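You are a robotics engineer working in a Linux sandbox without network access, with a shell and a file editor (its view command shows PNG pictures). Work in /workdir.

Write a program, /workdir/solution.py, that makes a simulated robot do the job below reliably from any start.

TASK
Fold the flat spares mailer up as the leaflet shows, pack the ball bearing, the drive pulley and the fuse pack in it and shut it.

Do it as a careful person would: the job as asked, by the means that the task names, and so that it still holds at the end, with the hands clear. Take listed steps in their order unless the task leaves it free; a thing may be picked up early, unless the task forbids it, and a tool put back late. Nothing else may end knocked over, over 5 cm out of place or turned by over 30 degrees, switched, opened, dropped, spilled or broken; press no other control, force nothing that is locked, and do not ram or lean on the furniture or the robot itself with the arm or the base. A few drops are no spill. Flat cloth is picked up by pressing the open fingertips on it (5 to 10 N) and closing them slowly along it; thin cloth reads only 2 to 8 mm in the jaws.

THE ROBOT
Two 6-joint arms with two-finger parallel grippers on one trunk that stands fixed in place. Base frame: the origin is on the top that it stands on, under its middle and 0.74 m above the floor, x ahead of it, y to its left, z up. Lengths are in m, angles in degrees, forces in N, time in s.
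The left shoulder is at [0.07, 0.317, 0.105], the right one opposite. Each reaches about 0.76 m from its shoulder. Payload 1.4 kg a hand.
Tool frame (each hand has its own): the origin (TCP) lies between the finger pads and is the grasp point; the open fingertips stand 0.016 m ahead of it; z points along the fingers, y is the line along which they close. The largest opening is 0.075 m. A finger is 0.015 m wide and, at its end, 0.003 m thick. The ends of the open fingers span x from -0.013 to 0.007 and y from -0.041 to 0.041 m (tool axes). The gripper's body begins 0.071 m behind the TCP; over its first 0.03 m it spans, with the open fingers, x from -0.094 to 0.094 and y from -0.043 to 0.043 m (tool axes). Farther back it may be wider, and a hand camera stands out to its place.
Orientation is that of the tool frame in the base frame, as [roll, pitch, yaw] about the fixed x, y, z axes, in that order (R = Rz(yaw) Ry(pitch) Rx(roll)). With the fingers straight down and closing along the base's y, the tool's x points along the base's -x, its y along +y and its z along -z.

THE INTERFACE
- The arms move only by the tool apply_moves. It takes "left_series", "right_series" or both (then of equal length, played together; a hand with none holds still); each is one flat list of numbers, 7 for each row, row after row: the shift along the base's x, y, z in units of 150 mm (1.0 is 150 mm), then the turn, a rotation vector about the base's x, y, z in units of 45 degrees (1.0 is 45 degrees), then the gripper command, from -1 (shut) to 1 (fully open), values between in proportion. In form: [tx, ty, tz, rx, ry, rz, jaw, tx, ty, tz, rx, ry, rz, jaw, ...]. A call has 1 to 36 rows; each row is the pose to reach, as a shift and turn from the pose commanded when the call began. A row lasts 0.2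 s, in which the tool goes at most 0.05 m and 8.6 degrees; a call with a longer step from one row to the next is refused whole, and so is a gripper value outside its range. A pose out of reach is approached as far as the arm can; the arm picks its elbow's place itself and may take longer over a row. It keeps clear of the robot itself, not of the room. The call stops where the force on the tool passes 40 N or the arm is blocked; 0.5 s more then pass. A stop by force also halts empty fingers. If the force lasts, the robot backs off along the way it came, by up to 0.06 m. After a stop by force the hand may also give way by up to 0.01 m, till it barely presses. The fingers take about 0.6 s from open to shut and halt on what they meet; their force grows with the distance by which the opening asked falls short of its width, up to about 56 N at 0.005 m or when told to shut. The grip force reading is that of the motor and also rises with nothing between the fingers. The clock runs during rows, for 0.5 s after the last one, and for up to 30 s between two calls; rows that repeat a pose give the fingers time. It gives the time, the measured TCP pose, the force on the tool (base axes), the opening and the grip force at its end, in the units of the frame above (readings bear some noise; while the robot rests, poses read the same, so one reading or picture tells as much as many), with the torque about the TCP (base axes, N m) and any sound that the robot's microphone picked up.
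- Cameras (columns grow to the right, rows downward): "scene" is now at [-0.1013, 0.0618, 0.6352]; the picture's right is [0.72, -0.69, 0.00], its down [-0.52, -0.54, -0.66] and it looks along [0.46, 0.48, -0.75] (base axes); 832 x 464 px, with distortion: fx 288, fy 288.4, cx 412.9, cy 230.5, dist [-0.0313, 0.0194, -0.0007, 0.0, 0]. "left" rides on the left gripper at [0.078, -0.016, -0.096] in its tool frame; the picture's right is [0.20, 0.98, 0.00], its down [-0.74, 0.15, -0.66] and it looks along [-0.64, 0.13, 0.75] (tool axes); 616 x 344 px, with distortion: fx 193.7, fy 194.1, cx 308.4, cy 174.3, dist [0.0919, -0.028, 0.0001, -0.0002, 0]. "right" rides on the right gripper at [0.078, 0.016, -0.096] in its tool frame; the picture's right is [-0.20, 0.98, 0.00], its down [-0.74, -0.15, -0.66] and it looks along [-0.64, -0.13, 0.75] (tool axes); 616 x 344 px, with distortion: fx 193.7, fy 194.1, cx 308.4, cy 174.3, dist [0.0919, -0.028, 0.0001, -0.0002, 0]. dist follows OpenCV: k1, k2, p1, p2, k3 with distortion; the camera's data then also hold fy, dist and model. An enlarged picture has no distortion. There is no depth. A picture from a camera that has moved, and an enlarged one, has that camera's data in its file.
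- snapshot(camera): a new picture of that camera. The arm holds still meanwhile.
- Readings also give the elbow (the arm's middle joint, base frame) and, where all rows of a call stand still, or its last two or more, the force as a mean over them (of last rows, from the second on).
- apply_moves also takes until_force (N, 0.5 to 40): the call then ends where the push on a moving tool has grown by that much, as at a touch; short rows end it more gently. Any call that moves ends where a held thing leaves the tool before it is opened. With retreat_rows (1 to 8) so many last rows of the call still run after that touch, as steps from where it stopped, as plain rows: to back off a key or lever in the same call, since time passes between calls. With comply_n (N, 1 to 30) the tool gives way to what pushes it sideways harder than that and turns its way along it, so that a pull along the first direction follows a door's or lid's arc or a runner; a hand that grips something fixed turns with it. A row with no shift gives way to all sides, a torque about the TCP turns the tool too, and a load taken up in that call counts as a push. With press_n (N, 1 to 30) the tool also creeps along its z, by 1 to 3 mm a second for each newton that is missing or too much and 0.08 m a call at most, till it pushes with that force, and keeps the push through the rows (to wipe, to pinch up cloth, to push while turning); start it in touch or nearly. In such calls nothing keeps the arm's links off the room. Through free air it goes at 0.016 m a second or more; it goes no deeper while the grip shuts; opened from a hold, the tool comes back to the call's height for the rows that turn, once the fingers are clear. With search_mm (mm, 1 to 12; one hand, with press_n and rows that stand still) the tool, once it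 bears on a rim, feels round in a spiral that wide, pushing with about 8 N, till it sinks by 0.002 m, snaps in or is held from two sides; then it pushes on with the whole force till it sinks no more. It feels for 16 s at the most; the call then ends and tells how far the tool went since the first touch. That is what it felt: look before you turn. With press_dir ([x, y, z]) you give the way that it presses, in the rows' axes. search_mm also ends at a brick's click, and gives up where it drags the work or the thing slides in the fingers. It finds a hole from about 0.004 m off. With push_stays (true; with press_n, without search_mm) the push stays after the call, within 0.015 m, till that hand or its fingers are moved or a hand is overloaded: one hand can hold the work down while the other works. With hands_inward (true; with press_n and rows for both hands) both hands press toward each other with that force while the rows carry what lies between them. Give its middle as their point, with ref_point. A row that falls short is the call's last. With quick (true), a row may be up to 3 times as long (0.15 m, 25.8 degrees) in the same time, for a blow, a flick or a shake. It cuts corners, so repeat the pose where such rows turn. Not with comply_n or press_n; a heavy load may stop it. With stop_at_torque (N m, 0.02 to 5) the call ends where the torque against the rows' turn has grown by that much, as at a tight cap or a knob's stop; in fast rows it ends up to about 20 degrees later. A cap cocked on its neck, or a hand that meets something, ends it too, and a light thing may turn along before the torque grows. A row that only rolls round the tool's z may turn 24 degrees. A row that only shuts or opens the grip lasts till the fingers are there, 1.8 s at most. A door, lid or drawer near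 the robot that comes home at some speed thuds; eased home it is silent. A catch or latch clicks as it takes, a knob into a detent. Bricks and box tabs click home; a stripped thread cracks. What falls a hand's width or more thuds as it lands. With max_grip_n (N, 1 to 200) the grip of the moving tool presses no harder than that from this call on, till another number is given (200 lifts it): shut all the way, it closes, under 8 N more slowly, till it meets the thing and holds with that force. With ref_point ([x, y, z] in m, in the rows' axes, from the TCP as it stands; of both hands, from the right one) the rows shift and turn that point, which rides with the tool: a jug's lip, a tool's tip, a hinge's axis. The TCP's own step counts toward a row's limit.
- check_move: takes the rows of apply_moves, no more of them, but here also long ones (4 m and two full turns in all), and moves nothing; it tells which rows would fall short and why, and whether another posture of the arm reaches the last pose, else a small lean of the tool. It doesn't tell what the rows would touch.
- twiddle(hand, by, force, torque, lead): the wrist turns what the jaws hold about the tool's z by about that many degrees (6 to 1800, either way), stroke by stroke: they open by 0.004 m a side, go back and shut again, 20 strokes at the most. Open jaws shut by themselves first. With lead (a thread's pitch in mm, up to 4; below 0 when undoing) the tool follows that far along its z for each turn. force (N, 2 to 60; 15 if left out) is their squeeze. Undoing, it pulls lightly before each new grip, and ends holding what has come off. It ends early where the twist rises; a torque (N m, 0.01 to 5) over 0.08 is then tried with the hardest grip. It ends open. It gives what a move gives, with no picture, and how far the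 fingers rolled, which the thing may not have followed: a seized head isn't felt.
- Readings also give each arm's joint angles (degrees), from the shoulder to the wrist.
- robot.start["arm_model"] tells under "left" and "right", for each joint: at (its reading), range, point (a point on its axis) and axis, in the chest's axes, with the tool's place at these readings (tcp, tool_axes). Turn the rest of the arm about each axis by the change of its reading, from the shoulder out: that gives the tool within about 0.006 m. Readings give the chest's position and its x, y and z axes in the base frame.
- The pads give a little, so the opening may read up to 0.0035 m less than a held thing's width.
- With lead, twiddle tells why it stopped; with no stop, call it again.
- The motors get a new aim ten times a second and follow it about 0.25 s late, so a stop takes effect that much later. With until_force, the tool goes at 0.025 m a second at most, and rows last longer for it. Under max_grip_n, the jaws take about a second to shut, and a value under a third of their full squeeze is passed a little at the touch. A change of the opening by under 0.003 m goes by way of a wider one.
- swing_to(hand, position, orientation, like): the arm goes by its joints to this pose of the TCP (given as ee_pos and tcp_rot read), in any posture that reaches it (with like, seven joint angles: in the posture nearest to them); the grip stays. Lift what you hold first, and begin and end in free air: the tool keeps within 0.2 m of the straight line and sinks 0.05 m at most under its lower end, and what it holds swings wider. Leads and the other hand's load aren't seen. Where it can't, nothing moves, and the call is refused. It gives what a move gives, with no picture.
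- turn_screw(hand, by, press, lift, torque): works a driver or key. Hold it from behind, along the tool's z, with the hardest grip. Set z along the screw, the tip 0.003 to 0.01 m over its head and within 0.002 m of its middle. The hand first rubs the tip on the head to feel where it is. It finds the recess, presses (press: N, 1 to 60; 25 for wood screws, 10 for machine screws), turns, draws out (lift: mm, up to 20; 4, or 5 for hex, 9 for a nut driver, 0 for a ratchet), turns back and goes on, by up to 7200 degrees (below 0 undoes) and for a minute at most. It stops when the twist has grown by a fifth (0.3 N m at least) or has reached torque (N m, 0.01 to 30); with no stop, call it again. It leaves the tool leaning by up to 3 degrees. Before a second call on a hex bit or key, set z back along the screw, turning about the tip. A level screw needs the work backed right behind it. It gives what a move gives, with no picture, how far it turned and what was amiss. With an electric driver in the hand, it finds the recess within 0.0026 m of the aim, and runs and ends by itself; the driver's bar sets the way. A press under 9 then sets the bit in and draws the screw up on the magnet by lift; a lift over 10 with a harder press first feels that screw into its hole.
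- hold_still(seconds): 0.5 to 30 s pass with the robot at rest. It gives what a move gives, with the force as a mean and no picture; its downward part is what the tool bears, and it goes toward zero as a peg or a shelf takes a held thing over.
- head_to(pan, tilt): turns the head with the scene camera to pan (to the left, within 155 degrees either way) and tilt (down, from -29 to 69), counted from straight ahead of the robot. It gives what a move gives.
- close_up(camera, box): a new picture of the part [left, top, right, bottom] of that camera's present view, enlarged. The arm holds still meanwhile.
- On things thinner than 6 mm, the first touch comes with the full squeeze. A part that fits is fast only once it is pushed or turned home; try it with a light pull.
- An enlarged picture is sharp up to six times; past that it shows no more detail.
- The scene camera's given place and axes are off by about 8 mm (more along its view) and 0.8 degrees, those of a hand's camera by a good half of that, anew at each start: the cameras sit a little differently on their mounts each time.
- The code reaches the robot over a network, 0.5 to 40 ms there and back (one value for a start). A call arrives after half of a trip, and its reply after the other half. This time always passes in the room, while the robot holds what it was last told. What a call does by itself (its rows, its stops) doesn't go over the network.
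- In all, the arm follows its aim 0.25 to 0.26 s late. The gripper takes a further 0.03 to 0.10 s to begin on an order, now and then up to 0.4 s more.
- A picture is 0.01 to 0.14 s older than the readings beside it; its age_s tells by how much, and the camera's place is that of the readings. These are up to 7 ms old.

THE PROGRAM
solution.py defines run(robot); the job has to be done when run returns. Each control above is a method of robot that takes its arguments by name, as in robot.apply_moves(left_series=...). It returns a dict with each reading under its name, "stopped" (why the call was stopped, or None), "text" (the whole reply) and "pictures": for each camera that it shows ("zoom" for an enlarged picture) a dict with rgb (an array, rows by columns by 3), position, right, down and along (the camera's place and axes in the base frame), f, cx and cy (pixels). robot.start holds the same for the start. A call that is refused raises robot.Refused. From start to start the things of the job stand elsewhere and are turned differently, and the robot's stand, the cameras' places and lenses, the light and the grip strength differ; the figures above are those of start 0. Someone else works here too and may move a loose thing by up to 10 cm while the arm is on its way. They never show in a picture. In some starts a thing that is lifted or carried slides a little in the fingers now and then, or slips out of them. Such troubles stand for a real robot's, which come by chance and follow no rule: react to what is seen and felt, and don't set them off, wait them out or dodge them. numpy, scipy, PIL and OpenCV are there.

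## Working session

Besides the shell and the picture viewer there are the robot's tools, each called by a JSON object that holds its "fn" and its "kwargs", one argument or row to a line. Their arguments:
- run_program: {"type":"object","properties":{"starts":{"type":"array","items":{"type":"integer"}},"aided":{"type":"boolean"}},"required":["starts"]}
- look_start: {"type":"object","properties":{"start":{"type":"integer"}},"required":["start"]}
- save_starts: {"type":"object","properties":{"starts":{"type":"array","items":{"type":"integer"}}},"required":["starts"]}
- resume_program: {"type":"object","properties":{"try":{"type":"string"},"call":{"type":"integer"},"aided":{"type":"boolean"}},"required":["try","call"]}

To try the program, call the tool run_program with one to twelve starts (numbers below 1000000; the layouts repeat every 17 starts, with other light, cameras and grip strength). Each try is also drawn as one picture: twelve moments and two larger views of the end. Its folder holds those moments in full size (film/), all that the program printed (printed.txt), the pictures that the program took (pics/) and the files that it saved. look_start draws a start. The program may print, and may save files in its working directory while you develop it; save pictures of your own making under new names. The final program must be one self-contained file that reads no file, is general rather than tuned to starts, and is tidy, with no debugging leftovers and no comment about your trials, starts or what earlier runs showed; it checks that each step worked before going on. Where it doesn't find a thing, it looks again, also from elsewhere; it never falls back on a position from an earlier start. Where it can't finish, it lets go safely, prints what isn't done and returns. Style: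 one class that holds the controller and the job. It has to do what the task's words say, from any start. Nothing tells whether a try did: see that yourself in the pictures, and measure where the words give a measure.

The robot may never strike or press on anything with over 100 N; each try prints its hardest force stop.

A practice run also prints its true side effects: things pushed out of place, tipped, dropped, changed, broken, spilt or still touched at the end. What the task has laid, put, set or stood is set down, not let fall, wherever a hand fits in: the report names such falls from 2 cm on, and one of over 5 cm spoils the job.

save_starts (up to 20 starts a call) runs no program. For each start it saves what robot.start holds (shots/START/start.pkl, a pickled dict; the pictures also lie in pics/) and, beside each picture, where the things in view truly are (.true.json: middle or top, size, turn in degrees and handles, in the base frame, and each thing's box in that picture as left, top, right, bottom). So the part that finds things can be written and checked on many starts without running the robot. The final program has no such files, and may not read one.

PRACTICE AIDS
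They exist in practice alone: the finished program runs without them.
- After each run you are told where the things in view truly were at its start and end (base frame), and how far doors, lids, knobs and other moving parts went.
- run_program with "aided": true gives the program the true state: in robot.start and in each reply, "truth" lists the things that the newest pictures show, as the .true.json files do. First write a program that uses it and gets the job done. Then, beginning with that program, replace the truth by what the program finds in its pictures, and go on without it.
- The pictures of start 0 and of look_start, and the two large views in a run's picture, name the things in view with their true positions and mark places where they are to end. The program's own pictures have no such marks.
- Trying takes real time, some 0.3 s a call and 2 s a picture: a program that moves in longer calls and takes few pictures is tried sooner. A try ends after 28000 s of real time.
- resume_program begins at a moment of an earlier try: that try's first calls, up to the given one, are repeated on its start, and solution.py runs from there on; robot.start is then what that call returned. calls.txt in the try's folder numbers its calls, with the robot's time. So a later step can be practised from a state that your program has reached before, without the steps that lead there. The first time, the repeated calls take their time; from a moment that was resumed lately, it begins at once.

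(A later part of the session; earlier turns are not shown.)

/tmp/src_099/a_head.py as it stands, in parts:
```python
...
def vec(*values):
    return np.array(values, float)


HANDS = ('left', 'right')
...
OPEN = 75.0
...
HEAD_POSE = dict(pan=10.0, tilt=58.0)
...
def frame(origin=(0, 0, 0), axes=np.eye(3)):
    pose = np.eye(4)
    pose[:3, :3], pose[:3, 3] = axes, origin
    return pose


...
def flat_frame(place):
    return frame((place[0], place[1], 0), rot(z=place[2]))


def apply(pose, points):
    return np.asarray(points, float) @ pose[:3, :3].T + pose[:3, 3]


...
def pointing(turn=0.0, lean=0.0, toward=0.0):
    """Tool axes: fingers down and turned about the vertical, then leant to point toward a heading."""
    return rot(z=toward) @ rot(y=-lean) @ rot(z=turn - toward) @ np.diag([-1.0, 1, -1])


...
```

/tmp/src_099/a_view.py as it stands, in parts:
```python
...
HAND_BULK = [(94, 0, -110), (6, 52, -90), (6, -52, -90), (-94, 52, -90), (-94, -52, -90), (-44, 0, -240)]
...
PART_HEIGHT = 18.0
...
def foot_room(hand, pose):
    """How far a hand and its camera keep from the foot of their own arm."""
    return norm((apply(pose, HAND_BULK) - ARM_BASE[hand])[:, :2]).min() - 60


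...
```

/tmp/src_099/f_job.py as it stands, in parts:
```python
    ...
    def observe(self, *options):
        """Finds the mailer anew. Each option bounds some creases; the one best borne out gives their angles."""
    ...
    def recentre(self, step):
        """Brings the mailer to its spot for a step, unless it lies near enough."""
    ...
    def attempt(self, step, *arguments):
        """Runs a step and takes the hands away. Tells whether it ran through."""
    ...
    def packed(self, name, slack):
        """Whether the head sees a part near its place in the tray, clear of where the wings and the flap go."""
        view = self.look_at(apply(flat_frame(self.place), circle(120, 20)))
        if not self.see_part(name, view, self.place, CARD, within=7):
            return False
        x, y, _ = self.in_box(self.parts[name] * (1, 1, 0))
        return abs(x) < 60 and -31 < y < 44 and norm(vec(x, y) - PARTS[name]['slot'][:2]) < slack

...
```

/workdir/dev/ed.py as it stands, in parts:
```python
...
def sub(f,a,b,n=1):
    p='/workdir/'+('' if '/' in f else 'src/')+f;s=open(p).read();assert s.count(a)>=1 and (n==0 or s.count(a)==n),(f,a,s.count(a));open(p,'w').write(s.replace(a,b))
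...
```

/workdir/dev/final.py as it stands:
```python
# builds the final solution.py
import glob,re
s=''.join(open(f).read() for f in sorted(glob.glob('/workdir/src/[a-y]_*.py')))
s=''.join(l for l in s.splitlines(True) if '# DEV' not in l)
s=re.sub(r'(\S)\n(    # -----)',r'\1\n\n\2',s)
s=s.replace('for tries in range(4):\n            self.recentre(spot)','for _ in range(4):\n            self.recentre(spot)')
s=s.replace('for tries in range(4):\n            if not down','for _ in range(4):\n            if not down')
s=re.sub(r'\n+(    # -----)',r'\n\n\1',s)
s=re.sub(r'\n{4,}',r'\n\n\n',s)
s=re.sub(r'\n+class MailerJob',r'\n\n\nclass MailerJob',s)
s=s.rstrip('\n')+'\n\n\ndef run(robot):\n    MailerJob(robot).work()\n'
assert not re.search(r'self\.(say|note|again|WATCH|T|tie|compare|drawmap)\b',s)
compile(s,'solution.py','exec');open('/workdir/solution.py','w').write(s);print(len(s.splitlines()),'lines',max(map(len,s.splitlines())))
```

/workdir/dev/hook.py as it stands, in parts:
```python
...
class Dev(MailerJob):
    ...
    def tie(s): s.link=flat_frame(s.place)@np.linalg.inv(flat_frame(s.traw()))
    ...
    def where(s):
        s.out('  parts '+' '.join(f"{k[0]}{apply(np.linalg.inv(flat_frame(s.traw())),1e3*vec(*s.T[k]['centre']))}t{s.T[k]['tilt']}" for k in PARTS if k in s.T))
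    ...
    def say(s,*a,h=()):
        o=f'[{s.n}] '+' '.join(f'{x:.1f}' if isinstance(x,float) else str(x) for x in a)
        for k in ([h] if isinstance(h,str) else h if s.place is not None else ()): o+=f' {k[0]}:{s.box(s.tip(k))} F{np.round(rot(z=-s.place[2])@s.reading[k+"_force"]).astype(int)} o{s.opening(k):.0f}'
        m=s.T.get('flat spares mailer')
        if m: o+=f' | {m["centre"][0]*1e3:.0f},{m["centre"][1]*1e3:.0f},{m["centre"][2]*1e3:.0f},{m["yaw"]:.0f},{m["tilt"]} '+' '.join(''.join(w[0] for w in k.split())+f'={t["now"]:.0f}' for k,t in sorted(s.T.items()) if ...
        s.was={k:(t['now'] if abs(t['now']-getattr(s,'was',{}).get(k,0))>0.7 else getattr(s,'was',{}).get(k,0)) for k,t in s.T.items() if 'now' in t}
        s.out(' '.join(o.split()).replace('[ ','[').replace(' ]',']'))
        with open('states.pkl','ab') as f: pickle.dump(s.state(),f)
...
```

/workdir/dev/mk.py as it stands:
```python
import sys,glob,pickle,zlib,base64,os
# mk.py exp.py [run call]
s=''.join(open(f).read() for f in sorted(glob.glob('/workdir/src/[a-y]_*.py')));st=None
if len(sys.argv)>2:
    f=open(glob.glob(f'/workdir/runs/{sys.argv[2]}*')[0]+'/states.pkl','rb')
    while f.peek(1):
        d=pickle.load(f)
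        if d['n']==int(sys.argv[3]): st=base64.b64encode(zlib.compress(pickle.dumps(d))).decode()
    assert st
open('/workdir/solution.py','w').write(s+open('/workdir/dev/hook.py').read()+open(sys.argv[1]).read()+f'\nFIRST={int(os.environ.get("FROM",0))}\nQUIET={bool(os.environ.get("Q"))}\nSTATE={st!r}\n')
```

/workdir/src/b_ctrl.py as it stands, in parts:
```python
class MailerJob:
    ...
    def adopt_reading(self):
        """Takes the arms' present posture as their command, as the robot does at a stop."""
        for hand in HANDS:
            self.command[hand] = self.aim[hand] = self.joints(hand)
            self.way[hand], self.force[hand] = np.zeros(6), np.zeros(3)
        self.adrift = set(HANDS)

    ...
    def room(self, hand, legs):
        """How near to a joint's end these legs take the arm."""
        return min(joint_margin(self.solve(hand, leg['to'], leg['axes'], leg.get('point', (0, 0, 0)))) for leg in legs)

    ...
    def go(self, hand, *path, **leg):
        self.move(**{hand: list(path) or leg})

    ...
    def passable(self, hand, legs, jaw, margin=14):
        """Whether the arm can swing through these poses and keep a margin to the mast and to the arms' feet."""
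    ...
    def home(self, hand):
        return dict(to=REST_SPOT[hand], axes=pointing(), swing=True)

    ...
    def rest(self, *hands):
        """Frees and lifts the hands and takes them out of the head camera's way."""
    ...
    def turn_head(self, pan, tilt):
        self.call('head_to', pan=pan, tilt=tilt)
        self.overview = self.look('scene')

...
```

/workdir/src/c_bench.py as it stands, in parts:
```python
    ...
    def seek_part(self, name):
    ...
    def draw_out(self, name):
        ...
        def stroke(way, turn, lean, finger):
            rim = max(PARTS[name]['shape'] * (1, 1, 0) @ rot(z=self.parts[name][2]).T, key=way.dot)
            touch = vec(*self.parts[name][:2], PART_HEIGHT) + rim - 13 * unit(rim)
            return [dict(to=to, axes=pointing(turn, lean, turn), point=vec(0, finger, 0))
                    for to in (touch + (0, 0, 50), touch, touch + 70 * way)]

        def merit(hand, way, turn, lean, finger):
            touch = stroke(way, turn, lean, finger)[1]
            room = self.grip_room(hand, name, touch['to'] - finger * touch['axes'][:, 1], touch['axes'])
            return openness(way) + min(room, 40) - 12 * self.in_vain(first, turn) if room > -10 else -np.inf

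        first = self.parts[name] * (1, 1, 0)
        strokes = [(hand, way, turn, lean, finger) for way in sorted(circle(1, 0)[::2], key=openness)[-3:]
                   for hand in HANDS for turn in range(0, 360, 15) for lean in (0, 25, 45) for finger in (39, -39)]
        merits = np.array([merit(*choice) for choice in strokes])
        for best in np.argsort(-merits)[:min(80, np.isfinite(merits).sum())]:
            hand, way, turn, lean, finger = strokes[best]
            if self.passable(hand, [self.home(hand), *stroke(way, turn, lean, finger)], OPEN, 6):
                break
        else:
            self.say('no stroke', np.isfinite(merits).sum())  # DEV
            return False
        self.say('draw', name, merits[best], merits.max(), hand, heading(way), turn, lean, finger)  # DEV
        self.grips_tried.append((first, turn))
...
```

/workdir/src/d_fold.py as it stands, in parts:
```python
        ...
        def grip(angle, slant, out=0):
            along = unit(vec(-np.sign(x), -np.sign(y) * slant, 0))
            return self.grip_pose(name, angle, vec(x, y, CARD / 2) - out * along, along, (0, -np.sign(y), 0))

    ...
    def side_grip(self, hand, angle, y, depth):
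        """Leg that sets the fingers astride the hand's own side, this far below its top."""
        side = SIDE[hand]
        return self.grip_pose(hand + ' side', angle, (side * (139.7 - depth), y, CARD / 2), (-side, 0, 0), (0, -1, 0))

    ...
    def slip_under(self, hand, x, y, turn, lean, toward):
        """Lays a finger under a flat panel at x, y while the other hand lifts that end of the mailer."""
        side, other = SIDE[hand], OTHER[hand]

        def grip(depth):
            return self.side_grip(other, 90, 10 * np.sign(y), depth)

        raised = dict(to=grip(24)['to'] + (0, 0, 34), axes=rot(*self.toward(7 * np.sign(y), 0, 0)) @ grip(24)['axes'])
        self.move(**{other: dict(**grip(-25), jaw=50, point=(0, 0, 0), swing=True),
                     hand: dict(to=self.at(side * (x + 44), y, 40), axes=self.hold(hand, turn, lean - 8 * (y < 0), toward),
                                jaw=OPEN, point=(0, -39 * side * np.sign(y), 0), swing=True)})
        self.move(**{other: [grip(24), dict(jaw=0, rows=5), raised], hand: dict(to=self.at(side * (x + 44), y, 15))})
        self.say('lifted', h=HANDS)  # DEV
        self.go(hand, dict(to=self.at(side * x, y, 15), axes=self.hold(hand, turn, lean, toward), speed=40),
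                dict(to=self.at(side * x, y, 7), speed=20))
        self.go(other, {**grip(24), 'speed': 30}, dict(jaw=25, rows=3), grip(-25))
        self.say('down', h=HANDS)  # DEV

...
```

```bash
cd /workdir; cat > /tmp/e.py <<'EOF'
exec(open('/workdir/dev/ed.py').read())
sub('d_fold.py','''        def grip(depth):
            return self.side_grip(other, 90, 10 * np.sign(y), depth)
''','''        def grip(depth, angle=90):
            return self.side_grip(other, angle, 10 * np.sign(y), depth)
''')
sub('d_fold.py','''        self.go(other, {**grip(24), 'speed': 30}, dict(jaw=25, rows=3), grip(-25))
''','''        self.go(other, dict(grip(24, 86 if y < 0 else 90), speed=30), dict(jaw=25, rows=3), grip(-25))
''')
EOF
python3 /tmp/e.py; sed -n 490,530p runs/100_start1074/calls.txt | cut -c1-150; grep -E "^\[|obs" runs/102_start1074/say.txt | sed -n '/OK 6/,/OK 7/p' | cut -c1-170
```

```text
490 1050.9 s close_up
491 1051.1 s check_move
492 1051.1 s check_move
493 1054.1 s apply_moves
494 1055.0 s apply_moves
495 1055.0 s snapshot
496 1056.8 s apply_moves
497 1057.8 s apply_moves
498 1057.8 s snapshot
499 1059.6 s apply_moves
500 1061.5 s apply_moves
501 1063.1 s apply_moves
502 1066.4 s apply_moves
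503 1066.5 s close_up
504 1067.3 s close_up
505 1068.4 s head_to
506 1068.4 s snapshot
507 1068.6 s close_up
508 1070.2 s head_to
509 1070.2 s snapshot
510 1070.4 s close_up
511 1072.7 s head_to
512 1072.7 s snapshot
513 1076.4 s apply_moves
514 1078.6 s head_to
515 1078.7 s snapshot
516 1082.7 s apply_moves
517 1086.3 s apply_moves
518 1088.5 s head_to
519 1088.5 s snapshot
520 1092.5 s apply_moves
521 1093.9 s apply_moves
522 1093.9 s snapshot
523 1096.2 s apply_moves
524 1096.2 s snapshot
525 1099.9 s apply_moves
526 1099.9 s snapshot
527 1102.6 s apply_moves
528 1103.9 s apply_moves
529 1103.9 s snapshot
530 1106.2 s apply_moves
[439] OK 6 fold_wings | 289,-8,2,-93,0 l=-2 rlw=91
[439] recentre [-12.8 30.1 3.8] | 289,-8,2,-93,0
obs443 [262.9 4.9 -89.8] err[-0.2 -0. 0.1] 197 0.99
[445] pick ball bearing [304. 408. -160.] 25.7 left 20 0 75.0 | 277,16,2,-89,0 bw=32 ls=90
[453] gripped [283.6 413.3 495.] [283.2 414.9 3.8] 45.6 | 277,16,2,-89,0
[463] slid 0.1 | 277,16,2,-89,0
obs467 [262.8 4.9 -89.8] err[-0.1 -0.1 -0. ] 204 1.00
[470] pick drive pulley [312. -400. 160.] 25.7 right 260 0 75.0 | 277,16,2,-89,0
[478] gripped [290.1 -397.6 66.3] [289.7 -399.1 2.8] 42.8 | 277,16,2,-89,0
[485] slid 0.2 | 277,16,2,-89,0
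obs489 [262.8 4.8 -89.8] err[-0.2 -0.2 -0. ] 205 1.00
[492] pick fuse pack [199.7 344.1 58.1] 25.7 left 58.1 0 75.0 | 277,16,2,-89,0
[499] gripped [184.3 352. 57.7] [185. 349.9 2.4] 38.8 | 277,16,2,-89,0
[508] slid -2.0 | 277,16,2,-89,0
obs512 [262.6 4.9 -89.8] err[ 0.2 -0.1 -0.1] 208 1.00
[513] OK 7 pack | 276,16,2,-89,0
```

```bash
cd /workdir; cat > dev/x.py <<'EOF'
ONCE=False
def main(s):
    s.reading=s.robot.start;s.adopt_reading();s.rest();s.turn_head(**HEAD_POSE)
    s.observe();s.tie()
    s.parts.pop('fuse pack');name='fuse pack'
    for tries in range(6):
        if name not in s.parts: s.seek_part(name)
        s.say('at',s.parts[name],1e3*vec(*s.T[name]['centre']),s.T[name]['yaw'])
        s.recentre('tray')
        s.attempt(s.put_in,name)
        s.observe()
        if s.packed(name,20): break
    s.where()
EOF
python3 dev/mk.py dev/x.py 102_start1074 489
```

```text
(no output)
```

{"fn": "resume_program", "kwargs": {
  "try": "100_start1074",
  "call": 502,
  "aided": true
}}

```text
start 1074: the program ran to its end; ended at 1185 s after 534 calls; force stops 0; side effects: none; picture: runs/106_start1074/film.png
truly, at the start (base frame, m): flat spares mailer middle [0.251, -0.016, 0.002], turned 106.0 degrees; ball bearing middle [0.285, 0.24, 0.009], turned 78.0 degrees; flat spares mailer inside top [0.25, -0.017, 0.003], turned 106.0 degrees; drive pulley middle [0.282, -0.204, 0.009], turned -61.0 degrees; fuse pack middle [0.197, 0.356, 0.009], turned -122.0 degrees; flat spares mailer right front ear middle [0.31, 0.121, 0.002], turned to -0.0 degrees (shut 90.0, open 0.0); flat spares mailer left front ear middle [0.375, -0.101, 0.002], turned to -0.0 degrees (shut 90.0, open 0.0); flat spares mailer left side middle [0.283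, -0.127, 0.002], turned to 0.0 degrees (shut 90.0, open 0.0); flat spares mailer left back ear middle [0.194, -0.153, 0.002], turned to 0.0 degrees (shut 90.0, open 0.0); flat spares mailer right side middle [0.219, 0.095, 0.002], turned to 0.0 degrees (shut 90.0, open 0.0); flat spares mailer inner wall middle [0.393, 0.025, 0.002], turned to -0.0 degrees (shut 90.0, open 0.0); flat spares mailer wall top middle [0.367, 0.017, 0.002], turned to -0.0 degrees (shut 90.0, open 0.0); flat spares mailer front wall middle [0.341, 0.01, 0.002], turned to -0.0 degrees (shut 90.0, open 0.0); flat spares mailer left lid wing middle [0.104, -0.168, 0.002], turned to 0.0 degrees (shut 90.0, open 0.0); flat spares mailer back wall middle [0.162, -0.042, 0.002], turned to -0.0 degrees (shut 90.0, open 0.0); flat spares mailer right back ear middle [0.13, 0.069, 0.002], turned to 0.0 degrees (shut 90.0, open 0.0)
truly, at the end (base frame, m): flat spares mailer middle [0.284, 0.006, 0.002], turned -91.0 degrees; ball bearing middle [0.272, 0.044, 0.012], turned 97.0 degrees; flat spares mailer inside top [0.286, 0.006, 0.003], turned -91.0 degrees; drive pulley middle [0.272, -0.032, 0.012], turned -22.0 degrees; fuse pack middle [0.114, 0.301, 0.009], turned -125.0 degrees; flat spares mailer left side middle [0.286, 0.097, 0.026], turned to 91.4 degrees (shut 90.0, open 0.0); flat spares mailer right side middle [0.282, -0.085, 0.026], turned to 89.6 degrees (shut 90.0, open 0.0); flat spares mailer right front ear middle [0.217, -0.055, 0.026], turned to 89.6 degrees (shut 90.0, open 0.0); flat spares mailer right back ear middle [0.348, -0.06, 0.026], turned to 91.4 degrees (shut 90.0, open 0.0); flat spares mailer left back ear middle [0.35, 0.069, 0.025], turned to 91.7 degrees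 (shut 90.0, open 0.0); flat spares mailer right lid wing middle [0.441, -0.084, 0.076], turned to 90.9 degrees (shut 90.0, open 0.0); flat spares mailer left lid wing middle [0.444, 0.09, 0.076], turned to 89.9 degrees (shut 90.0, open 0.0); flat spares mailer wall top middle [0.218, 0.008, 0.049], turned to 92.4 degrees (shut 90.0, open 0.0); flat spares mailer inner wall middle [0.222, 0.008, 0.026], turned to 86.7 degrees (shut 90.0, open 0.0); flat spares mailer front wall middle [0.215, 0.008, 0.026], turned to 89.4 degrees (shut 90.0, open 0.0); flat spares mailer back wall middle [0.374, 0.005, 0.014], turned to 31.9 degrees (shut 90.0, open 0.0)
truly, parts that move: flat spares mailer right front ear turns from 90 (shut) to 0 (open) degrees: -0 at the start, -57.3 to 158.3 on the way, 89.6 at the end; flat spares mailer left front ear turns from 90 (shut) to 0 (open) degrees: -0 at the start, -69 to 158.9 on the way, 89.6 at the end; flat spares mailer left side turns from 90 (shut) to 0 (open) degrees: 0 at the start, 0 to 157.9 on the way, 91.4 at the end; flat spares mailer left back ear turns from 90 (shut) to 0 (open) degrees: 0 at the start, -69 to 155.5 on the way, 91.7 at the end; flat spares mailer right side turns from 90 (shut) to 0 (open) degrees: 0 at the start, 0 to 154.4 on the way, 89.6 at the end; flat spares mailer inner wall turns from 90 (shut) to 0 (open) degrees: -0 at the start, -0 to 136.7 on the way, 86.7 at the end; flat spares mailer wall top turns from 90 (shut) to 0 (open) degrees: -0 at the start, -0.1 to 94.3 on the way, 92.4 at the end; flat spares mailer front wall turns from 90 (shut) to 0 (open) degrees: -0 at the start, -0.4 to 90.7 on the way, 89.4 at the end
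obs498 [270.1 -4.2 -91.6] err[ 0.2 -0.1 -0. ] 201 1.00
[519] at [101. 296.1 55.9] [114. 301. 9.] -125.0 | 284,6,2,-91,0 ls=91
[519] pick fuse pack [101. 296.1 55.9] -inf left 55.9 0 75.0 | 284,6,2,-91,0
[599] no stroke 92 | 284,6,2,-91,0
A step was cut short: the fuse pack is out of reach
[599] TROUBLE put_in the fuse pack is out of reach | 284,6,2,-91,0
obs602 [270.3 -4.2 -91.6] err[0.1 0.1 0. ] 200 1.00
[603] at [101. 296.1 55.9] [114. 301. 9.] -125.0 | 284,6,2,-91,0
[603] pick fuse pack [101. 296.1 55.9] -inf left 55.9 0 75.0 | 284,6,2,-91,0
[683] no stroke 92 | 284,6,2,-91,0
A step was cut short: the fuse pack is out of reach
[683] TROUBLE put_in the fuse pack is out of reach | 284,6,2,-91,0
obs686 [270.3 -4.3 -91.6] err[0.1 0. 0. ] 196 1.00
[687] at [101. 296.1 55.9] [114. 301. 9.] -125.0 | 284,6,2,-91,0
[687] pick fuse pack [101. 296.1 55.9] -inf left 55.9 0 75.0 | 284,6,2,-91,0
[767] no stroke 92 | 284,6,2,-91,0
A step was cut short: the fuse pack is out of reach
[767] TROUBLE put_in the fuse pack is out of reach | 284,6,2,-91,0
obs770 [270.3 -4.3 -91.6] err[0.1 0. 0. ] 201 1.00
[771] at [101. 296.1 55.9] [114. 301. 9.] -125.0 | 284,6,2,-91,0
[771] pick fuse pack [101. 296.1 55.9] -inf left 55.9 0 75.0 | 284,6,2,-91,0
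[851] no stroke 92 | 284,6,2,-91,0
A step was cut short: the fuse pack is out of reach
[851] TROUBLE put_in the fuse pack is out of reach | 284,6,2,-91,0
obs854 [270.3 -4.3 -91.6] err[0.1 0. 0. ] 200 1.00
[855] at [101. 296.1 55.9] [114. 301. 9.] -125.0 | 284,6,2,-91,0
[855] pick fuse pack [101. 296.1 55.9] -inf left 55.9 0 75.0 | 284,6,2,-91,0
[935] no stroke 92 | 284,6,2,-91,0
A step was cut short: the fuse pack is out of reach
[935] TROUBLE put_in the fuse pack is out of reach | 284,6,2,-91,0
obs938 [270.3 -4.2 -91.6] err[0.1 0.1 0. ] 199 1.00
[939] at [101. 296.1 55.9] [114. 301. 9.] -125.0 | 284,6,2,-91,0
[939] pick fuse pack [101. 296.1 55.9] -inf left 55.9 0 75.0 | 284,6,2,-91,0
[1019] no stroke 92 | 284,6,2,-91,0
A step was cut short: the fuse pack is out of reach
[1019] TROUBLE put_in the fuse pack is out of reach | 284,6,2,-91,0
obs1022 [270.3 -4.3 -91.6] err[0.1 0. 0. ] 197 1.00
  parts b[-37.2 -12.8  12. ]t0 d[ 38.8 -11.1  12. ]t0 f[-290.6 -176.5    9. ]t0
[1023] end t= 1182.9 | 284,6,2,-91,0
```

```bash
cd /workdir; ls runs/106_start1074/*.png | head -20; grep -n -B1 -A12 "^def foot_room" src/a_head.py; grep -n -E "^(ARM_BASE|HAND_BULK|MAST|REST_SPOT|GRIP_POINT|PART_HEIGHT|JOINT_)" -A1 src/a_head.py; grep -n -A6 "^def pointing" src/a_head.py; grep -n -A8 "^PARTS" src/*.py
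```

```text
runs/106_start1074/film.png
runs/106_start1074/v1022.png
runs/106_start1074/v1023.png
runs/106_start1074/v497.png
runs/106_start1074/v498.png
runs/106_start1074/v500.png
runs/106_start1074/v501.png
runs/106_start1074/v503.png
runs/106_start1074/v504.png
runs/106_start1074/v506.png
runs/106_start1074/v509.png
runs/106_start1074/v513.png
runs/106_start1074/v516.png
runs/106_start1074/v519.png
runs/106_start1074/v602.png
runs/106_start1074/v603.png
runs/106_start1074/v686.png
runs/106_start1074/v687.png
runs/106_start1074/v770.png
runs/106_start1074/v771.png
26:ARM_BASE = {'left': vec(60, 300, 105), 'right': vec(60, -300, 105)}
27:REST_SPOT = {hand: base + (185, 0, 0) for hand, base in ARM_BASE.items()}
28:JOINT_MIN = vec(-148, -88, 2, -88, -88, -118)
29:JOINT_MAX = vec(148, 118, 175, 88, 88, 118)
30:JOINT_STIFFNESS = vec(80, 80, 80, 10, 10, 10) * 1e3      # N mm / rad
31-# How far a joint lags behind its command, going down and going up.
32:JOINT_LAG = np.array([(-0.42, -0.92, -1.06, -0.83, -0.8, -0.83), (0.36, 0.83, 0.74, 0.63, 0.85, 0.65)])
33:JOINT_PLAY = vec(0.21, 0.03, 0.02, 0.07, 0.12, 0.05)
34-LINK_FLEX = 0.08                                        # give beyond the motors, as a share of theirs
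--
41:GRIP_POINT = vec(-3, 0, 0)
42-# Spread of an arm's errors: joint zeros, base shift and tilt, camera shift and tilt.
144:def pointing(turn=0.0, lean=0.0, toward=0.0):
145-    """Tool axes: fingers down and turned about the vertical, then leant to point toward a heading."""
146-    return rot(z=toward) @ rot(y=-lean) @ rot(z=turn - toward) @ np.diag([-1.0, 1, -1])
147-
148-
149-def folding(panel, angles):
150-    """Takes a panel's points from the flat blank to where they are with the creases at these angles."""
src/a_view.py:14:PARTS = {'ball bearing': dict(tint=[(3.5, -7, 3.5), (2.8, -2.8, 0)], width=47, slot=(-39, -19, 0),
src/a_view.py-15-                              shape=circle(19.5, PART_HEIGHT)),
src/a_view.py-16-         'drive pulley': dict(tint=[(-1.9, 0, 1.9), (0, -3.6, 3.6)], width=44, slot=(39, -17, 0),
src/a_view.py-17-                              shape=circle(22, 0, PART_HEIGHT)),
src/a_view.py-18-         'fuse pack': dict(tint=[(-4, 4, 0), (0, 4, -4)], width=40, slot=(0, 31, 90),
src/a_view.py-19-                           shape=np.vstack([circle(4, 2, PART_HEIGHT - 2) + (x, y, 0) for x in (-31, 31) for y in (-16, 16)]))}
src/a_view.py-20-
src/a_view.py-21-
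src/a_view.py-22-def foot_room(hand, pose):
```

View /workdir/runs/106_start1074/film.png

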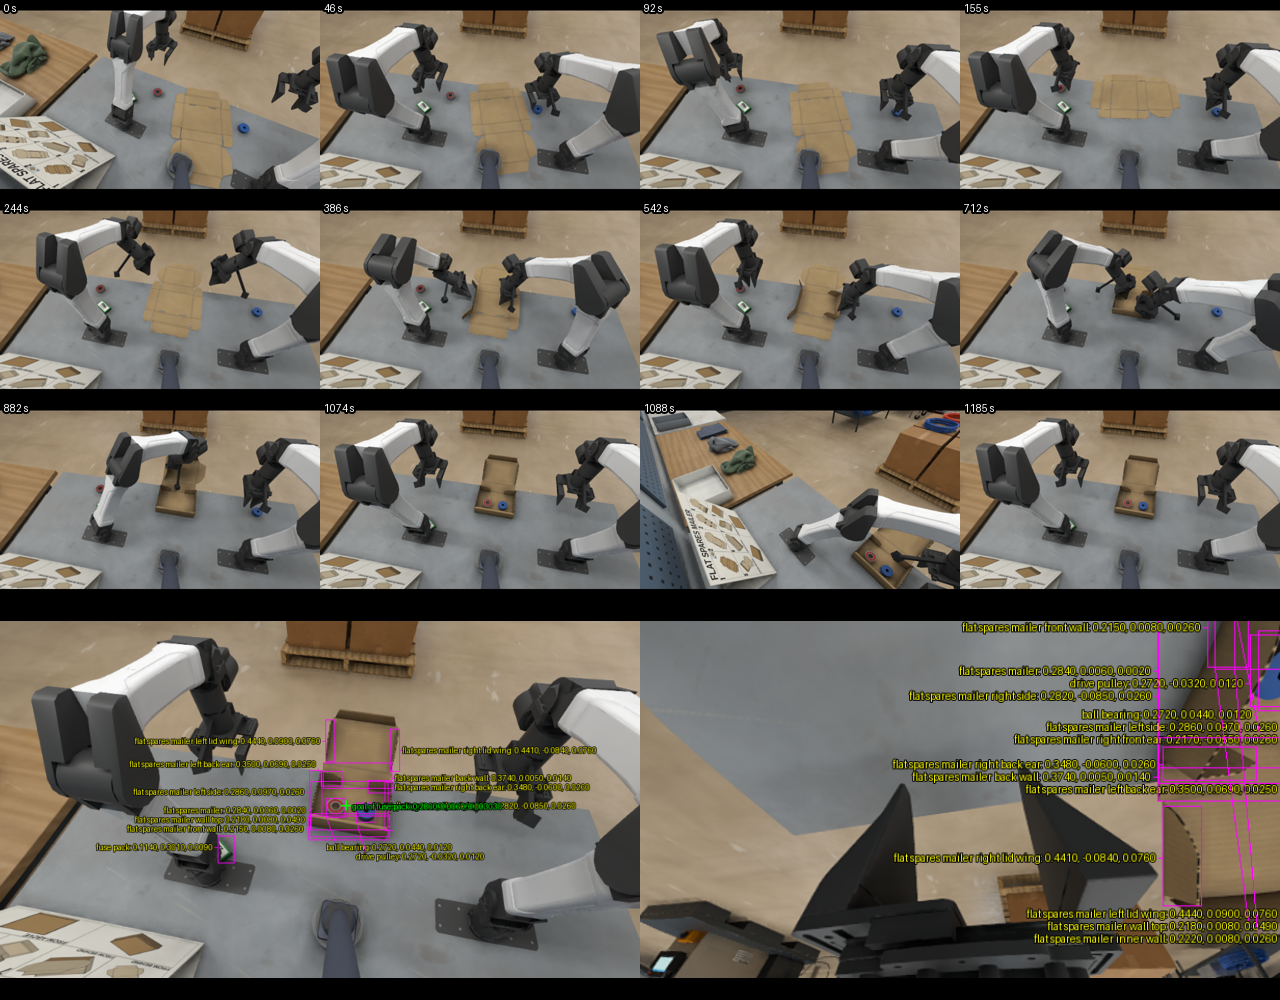

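```bash
cd /workdir; sed -n 1,32p src/a_view.py | cut -c1-170 | grep -v "^$"; cat > dev/x.py <<'EOF'
ONCE=False
def main(s):
    s.reading=s.robot.start;s.adopt_reading();s.rest()
    name='fuse pack';P=vec(101,296.1,55.9)
    for cname,c in (('far',(27,-12)),('near',(-27,-12))):
        touch=apply(flat_frame(P),(*c,PART_HEIGHT));print(cname,touch)
        for hand in HANDS:
            ok=[];n=0
            for lean in (15,30,45,60,75):
                for toward in ((150,180,210) if hand=='left' else (90,115,140)):
                    for turn in range(0,360,30):
                        for finger in (39,-39,0):
                            axes=pointing(turn,lean,toward);pt=vec(0,finger,0)
                            if finger and (axes@pt)[2]>1: continue
                            legs=[dict(to=to,axes=axes,point=pt) for to in (touch+(40,0,20),touch)]
                            if s.room(hand,legs)<0: continue
                            pose=frame(touch-axes@pt,axes)
                            if apply(pose,HAND_BULK)[:,2].min()<15: continue
                            fr=foot_room('left',pose)
                            if fr<-25: continue
                            n+=1
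                            if s.passable(hand,[s.home(hand),*legs],OPEN if finger else 0,0): ok.append((lean,toward,turn,finger,round(fr)))
            print(hand,n,len(ok),ok[:40])
EOF
Q=1 python3 dev/mk.py dev/x.py 102_start1074 489
```

```text
def circle(radius, *heights):
    return np.array([rot(z=angle) @ (radius, 0, z) for z in heights for angle in range(0, 360, 15)])
MAST = vec(0, 0, 0), vec(-110, 0, 400)
HAND_BULK = [(94, 0, -110), (6, 52, -90), (6, -52, -90), (-94, 52, -90), (-94, -52, -90), (-44, 0, -240)]
# Where the hands come down to the bench while they fold, in the box frame.
ELBOW_ROOM = np.array([(x, y, 0) for x, y in ((290, -35), (290, 115), (-290, 115), (-290, -35), (-140, -60), (-140, -170),
                                              (150, -170), (150, -60))])
PART_HEIGHT = 18.0
# For each part: two sums of log red, green and blue that both pass 1 on its colour, the
# coloured shape, its width in the jaws, and its place and the hand's turn in the box.
PARTS = {'ball bearing': dict(tint=[(3.5, -7, 3.5), (2.8, -2.8, 0)], width=47, slot=(-39, -19, 0),
                              shape=circle(19.5, PART_HEIGHT)),
         'drive pulley': dict(tint=[(-1.9, 0, 1.9), (0, -3.6, 3.6)], width=44, slot=(39, -17, 0),
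                              shape=circle(22, 0, PART_HEIGHT)),
         'fuse pack': dict(tint=[(-4, 4, 0), (0, 4, -4)], width=40, slot=(0, 31, 90),
                           shape=np.vstack([circle(4, 2, PART_HEIGHT - 2) + (x, y, 0) for x in (-31, 31) for y in (-16, 16)]))}
def foot_room(hand, pose):
    """How far a hand and its camera keep from the foot of their own arm."""
    return norm((apply(pose, HAND_BULK) - ARM_BASE[hand])[:, :2]).min() - 60
def square_grid(middle, half, step):
    steps = np.arange(-half, half + 0.1, step)
    return np.stack(np.meshgrid(steps, steps), -1) + middle[:2]
def find_part(view, name, grid, floor=0.0):
```

{"fn": "resume_program", "kwargs": {
  "try": "100_start1074",
  "call": 502
}}

```text
start 1074: the program ran to its end; ended at 1088 s after 283 calls; force stops 0; side effects: none; picture: runs/107_start1074/film.png
truly, at the start (base frame, m): flat spares mailer middle [0.251, -0.016, 0.002], turned 106.0 degrees; ball bearing middle [0.285, 0.24, 0.009], turned 78.0 degrees; flat spares mailer inside top [0.25, -0.017, 0.003], turned 106.0 degrees; drive pulley middle [0.282, -0.204, 0.009], turned -61.0 degrees; fuse pack middle [0.197, 0.356, 0.009], turned -122.0 degrees; flat spares mailer right front ear middle [0.31, 0.121, 0.002], turned to -0.0 degrees (shut 90.0, open 0.0); flat spares mailer left front ear middle [0.375, -0.101, 0.002], turned to -0.0 degrees (shut 90.0, open 0.0); flat spares mailer left side middle [0.283, -0.127, 0.002], turned to 0.0 degrees (shut 90.0, open 0.0); flat spares mailer left back ear middle [0.194, -0.153, 0.002], turned to 0.0 degrees (shut 90.0, open 0.0); flat spares mailer right side middle [0.219, 0.095, 0.002], turned to 0.0 degrees (shut 90.0, open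 0.0); flat spares mailer inner wall middle [0.393, 0.025, 0.002], turned to -0.0 degrees (shut 90.0, open 0.0); flat spares mailer wall top middle [0.367, 0.017, 0.002], turned to -0.0 degrees (shut 90.0, open 0.0); flat spares mailer front wall middle [0.341, 0.01, 0.002], turned to -0.0 degrees (shut 90.0, open 0.0); flat spares mailer left lid wing middle [0.104, -0.168, 0.002], turned to 0.0 degrees (shut 90.0, open 0.0); flat spares mailer back wall middle [0.162, -0.042, 0.002], turned to -0.0 degrees (shut 90.0, open 0.0); flat spares mailer right back ear middle [0.13, 0.069, 0.002], turned to 0.0 degrees (shut 90.0, open 0.0)
truly, at the end (base frame, m): flat spares mailer middle [0.284, 0.006, 0.002], turned -91.0 degrees; ball bearing middle [0.272, 0.044, 0.012], turned 97.0 degrees; flat spares mailer inside top [0.286, 0.006, 0.003], turned -91.0 degrees; drive pulley middle [0.272, -0.032, 0.012], turned -22.0 degrees; fuse pack middle [0.114, 0.301, 0.009], turned -125.0 degrees; flat spares mailer right side middle [0.282, -0.085, 0.026], turned to 89.6 degrees (shut 90.0, open 0.0); flat spares mailer left side middle [0.286, 0.097, 0.026], turned to 91.4 degrees (shut 90.0, open 0.0); flat spares mailer right front ear middle [0.217, -0.055, 0.026], turned to 89.6 degrees (shut 90.0, open 0.0); flat spares mailer right back ear middle [0.348, -0.06, 0.026], turned to 91.4 degrees (shut 90.0, open 0.0); flat spares mailer left back ear middle [0.35, 0.069, 0.025], turned to 91.7 degrees (shut 90.0, open 0.0); flat spares mailer right lid wing middle [0.441, -0.084, 0.076], turned to 90.9 degrees (shut 90.0, open 0.0); flat spares mailer left lid wing middle [0.444, 0.09, 0.076], turned to 89.9 degrees (shut 90.0, open 0.0); flat spares mailer wall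 top middle [0.218, 0.008, 0.049], turned to 92.4 degrees (shut 90.0, open 0.0); flat spares mailer inner wall middle [0.222, 0.008, 0.026], turned to 86.7 degrees (shut 90.0, open 0.0); flat spares mailer front wall middle [0.215, 0.008, 0.026], turned to 89.4 degrees (shut 90.0, open 0.0); flat spares mailer back wall middle [0.374, 0.005, 0.014], turned to 31.9 degrees (shut 90.0, open 0.0)
truly, parts that move: flat spares mailer right front ear turns from 90 (shut) to 0 (open) degrees: -0 at the start, -0 to 89.6 on the way, 89.6 at the end; flat spares mailer left front ear turns from 90 (shut) to 0 (open) degrees: -0 at the start, -0 to -0 on the way, -0 at the end; flat spares mailer left side turns from 90 (shut) to 0 (open) degrees: 0 at the start, 0 to 91.4 on the way, 91.4 at the end; flat spares mailer left back ear turns from 90 (shut) to 0 (open) degrees: 0 at the start, 0 to 91.7 on the way, 91.7 at the end; flat spares mailer right side turns from 90 (shut) to 0 (open) degrees: 0 at the start, 0 to 89.6 on the way, 89.6 at the end; flat spares mailer inner wall turns from 90 (shut) to 0 (open) degrees: -0 at the start, -0 to 86.7 on the way, 86.7 at the end; flat spares mailer wall top turns from 90 (shut) to 0 (open) degrees: -0 at the start, -0 to 92.4 on the way, 92.4 at the end; flat spares mailer front wall turns from 90 (shut) to 0 (open) degrees: -0 at the start, -0 to 89.4 on the way, 89.4 at the end
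far [126.1 311.7  18. ]
left 96 34 [(15, 150, 30, 0, -9), (15, 150, 330, -39, 15), (15, 180, 30, 0, -21), (15, 210, 30, 39, 2), (30, 150, 30, -39, -19), (30, 150, 30, 0, 16), (30, 150, 330, -39, 26), (30, 180, 0, 39, -12), (30, 180, 0, -39, 4), (30, 180, 30, 0, 2), (30, 180, 60, 0, 17), (30, 180, 330, 0, 18), (30, 210, 30, 39, 12), (30, 210, 30, 0, -17), (30, 210, 60, 0, 23), (30, 210, 330, 0, 20), (45, 150, 0, -39, 5), (45, 150, 30, 0, 43), (45, 150, 60, 0, 27), (45, 150, 270, 0, 24), (45, 150, 330, -39, 43), (45, 150, 330, 0, 16), (45, 180, 0, 39, 22), (45, 180, 0, -39, 33), (45, 180, 0, 0, 18), (45, 180, 30, -39, 13), (45, 180, 60, 0, 41), (45, 180, 300, 0, 36), (45, 180, 330, 39, 17), (45, 210, 0, 39, 10), (45, 210, 30, 39, 37), (45, 210, 30, 0, 18), (45, 210, 90, 0, 33), (45, 210, 330, 0, 43)]
right 30 2 [(60, 90, 0, 0, 12), (75, 90, 0, -39, 19)]
near [ 95.8 267.   18. ]
left 80 6 [(30, 150, 0, 0, 6), (30, 180, 0, 39, 13), (30, 210, 0, 39, -22), (45, 150, 0, -39, -1), (45, 180, 0, 39, 26), (45, 210, 30, 39, 21)]
right 71 4 [(45, 90, 0, 0, 7), (60, 90, 0, 0, 30), (60, 115, 30, 0, 38), (60, 115, 180, 0, 31)]
```

```bash
cd /workdir; cat > /tmp/e.py <<'EOF'
exec(open('/workdir/dev/ed.py').read())
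sub('c_bench.py','for to in (touch + (0, 0, 50), touch, touch + 70 * way)]','for to in (touch + 20 * way + (0, 0, 45), touch, touch + 70 * way)]')
sub('c_bench.py','''                   for hand in HANDS for turn in range(0, 360, 15) for lean in (0, 25, 45) for finger in (39, -39)]
''','''                   for hand in HANDS for turn in range(0, 360, 15) for lean in (-42, -28, 0, 25, 45, 60)
                   for finger in (39, -39)]
''')
sub('c_bench.py','[:min(80, np.isfinite(merits).sum())]','[:min(250, np.isfinite(merits).sum())]')
EOF
python3 /tmp/e.py; cat > dev/x.py <<'EOF'
ONCE=False
def main(s):
    s.reading=s.robot.start;s.adopt_reading();s.rest();s.turn_head(**HEAD_POSE)
    s.observe();s.tie()
    s.parts.pop('fuse pack');name='fuse pack'
    for tries in range(4):
        if name not in s.parts: s.seek_part(name)
        s.say('at',s.parts[name],1e3*vec(*s.T[name]['centre']),s.T[name]['yaw'])
        s.recentre('tray')
        s.attempt(s.put_in,name)
        s.observe()
        if s.packed(name,20): break
    s.where()
EOF
python3 dev/mk.py dev/x.py 102_start1074 489
```

```text
(no output)
```

{"fn": "resume_program", "kwargs": {
  "try": "100_start1074",
  "call": 502,
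  "aided": true
}}

```text
start 1074: the program ran to its end; ended at 1177 s after 68 calls; force stops 0; side effects: none; picture: runs/108_start1074/film.png
truly, at the start (base frame, m): flat spares mailer middle [0.251, -0.016, 0.002], turned 106.0 degrees; ball bearing middle [0.285, 0.24, 0.009], turned 78.0 degrees; flat spares mailer inside top [0.25, -0.017, 0.003], turned 106.0 degrees; drive pulley middle [0.282, -0.204, 0.009], turned -61.0 degrees; fuse pack middle [0.197, 0.356, 0.009], turned -122.0 degrees; flat spares mailer right front ear middle [0.31, 0.121, 0.002], turned to -0.0 degrees (shut 90.0, open 0.0); flat spares mailer left front ear middle [0.375, -0.101, 0.002], turned to -0.0 degrees (shut 90.0, open 0.0); flat spares mailer left side middle [0.283, -0.127, 0.002], turned to 0.0 degrees (shut 90.0, open 0.0); flat spares mailer left back ear middle [0.194, -0.153, 0.002], turned to 0.0 degrees (shut 90.0, open 0.0); flat spares mailer right side middle [0.219, 0.095, 0.002], turned to 0.0 degrees (shut 90.0, open 0.0); flat spares mailer inner wall middle [0.393, 0.025, 0.002], turned to -0.0 degrees (shut 90.0, open 0.0); flat spares mailer wall top middle [0.367, 0.017, 0.002], turned to -0.0 degrees (shut 90.0, open 0.0); flat spares mailer front wall middle [0.341, 0.01, 0.002], turned to -0.0 degrees (shut 90.0, open 0.0); flat spares mailer left lid wing middle [0.104, -0.168, 0.002], turned to 0.0 degrees (shut 90.0, open 0.0); flat spares mailer back wall middle [0.162, -0.042, 0.002], turned to -0.0 degrees (shut 90.0, open 0.0); flat spares mailer right back ear middle [0.13, 0.069, 0.002], turned to 0.0 degrees (shut 90.0, open 0.0)
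truly, at the end (base frame, m): flat spares mailer middle [0.284, 0.006, 0.002], turned -91.0 degrees; ball bearing middle [0.272, 0.044, 0.012], turned 97.0 degrees; flat spares mailer inside top [0.286, 0.006, 0.003], turned -91.0 degrees; drive pulley middle [0.272, -0.032, 0.012], turned -22.0 degrees; fuse pack middle [0.32, 0.002, 0.012], turned 89.0 degrees; flat spares mailer right side middle [0.282, -0.085, 0.026], turned to 89.6 degrees (shut 90.0, open 0.0); flat spares mailer left side middle [0.286, 0.097, 0.026], turned to 91.4 degrees (shut 90.0, open 0.0); flat spares mailer right front ear middle [0.217, -0.055, 0.026], turned to 89.6 degrees (shut 90.0, open 0.0); flat spares mailer right back ear middle [0.348, -0.06, 0.026], turned to 91.4 degrees (shut 90.0, open 0.0); flat spares mailer left back ear middle [0.35, 0.069, 0.025], turned to 91.7 degrees (shut 90.0, open 0.0); flat spares mailer right lid wing middle [0.441, -0.084, 0.076], turned to 90.9 degrees (shut 90.0, open 0.0); flat spares mailer left lid wing middle [0.444, 0.09, 0.076], turned to 89.9 degrees (shut 90.0, open 0.0); flat spares mailer wall top middle [0.218, 0.008, 0.049], turned to 92.4 degrees (shut 90.0, open 0.0); flat spares mailer inner wall middle [0.222, 0.008, 0.026], turned to 86.8 degrees (shut 90.0, open 0.0); flat spares mailer front wall middle [0.215, 0.008, 0.026], turned to 89.4 degrees (shut 90.0, open 0.0); flat spares mailer back wall middle [0.374, 0.005, 0.014], turned to 31.9 degrees (shut 90.0, open 0.0)
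truly, parts that move: flat spares mailer right front ear turns from 90 (shut) to 0 (open) degrees: -0 at the start, -0 to 89.6 on the way, 89.6 at the end; flat spares mailer left front ear turns from 90 (shut) to 0 (open) degrees: -0 at the start, -0 to -0 on the way, -0 at the end; flat spares mailer left side turns from 90 (shut) to 0 (open) degrees: 0 at the start, 0 to 91.4 on the way, 91.4 at the end; flat spares mailer left back ear turns from 90 (shut) to 0 (open) degrees: 0 at the start, 0 to 91.7 on the way, 91.7 at the end; flat spares mailer right side turns from 90 (shut) to 0 (open) degrees: 0 at the start, 0 to 89.6 on the way, 89.6 at the end; flat spares mailer inner wall turns from 90 (shut) to 0 (open) degrees: -0 at the start, -0 to 86.8 on the way, 86.8 at the end; flat spares mailer wall top turns from 90 (shut) to 0 (open) degrees: -0 at the start, -0 to 92.4 on the way, 92.4 at the end; flat spares mailer front wall turns from 90 (shut) to 0 (open) degrees: -0 at the start, -0 to 89.4 on the way, 89.4 at the end
obs498 [270.1 -4.3 -91.6] err[ 0.1 -0.1 0. ] 198 1.00
[519] at [101.2 296.1 55.7] [114. 301. 9.] -125.0 | 284,6,2,-91,0 ls=91
[519] pick fuse pack [101.2 296.1 55.7] -inf left 55.7 0 75.0 | 284,6,2,-91,0
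[521] draw fuse pack -42.4 -42.4 left 0.0 75 -28 39 | 284,6,2,-91,0
[523] from [101.6 297.6 55.2] [124.6 308.2 18.] | 284,6,2,-91,0
[524] drawn [200.5 308.1 19.3] [-7.0, -1.0, 5.2] | 284,6,2,-91,0
obs527 [270.1 -4.3 -91.6] err[-0. 0. 0.] 204 1.00
[533] at [183.1 291.8 54.2] [194. 301. 9.] -125.0 | 284,6,2,-91,0
[535] pick fuse pack [183.1 291.8 54.2] 19.3 left 54.2 0 73.3 | 284,6,2,-91,0
[543] gripped [180. 296.5 54.2] [180. 295.7 3.] 39.1 | 284,6,2,-91,0
[552] slid -0.6 | 284,6,2,-91,0
obs556 [270.2 -4.3 -91.6] err[-0.1 0. 0. ] 200 1.00
  parts b[-37.2 -12.9  12. ]t0 d[ 38.8 -11.2  12. ]t0 f[ 3.7 36.  12. ]t0
[557] end t= 1176.0 | 284,6,2,-91,0
```

```bash
cd /workdir; python3 dev/final.py && python3 dev/lint.py; wc solution.py; cp solution.py /tmp/solution_109.py; rm -rf /tmp/src_109; cp -r src /tmp/src_109; grep -n -E "DEV|self\.say|self\.note|open\(" solution.py; awk 'length>130' solution.py | wc -l
```

```text
1890 lines 127
 1890 11744 98762 solution.py
0
```

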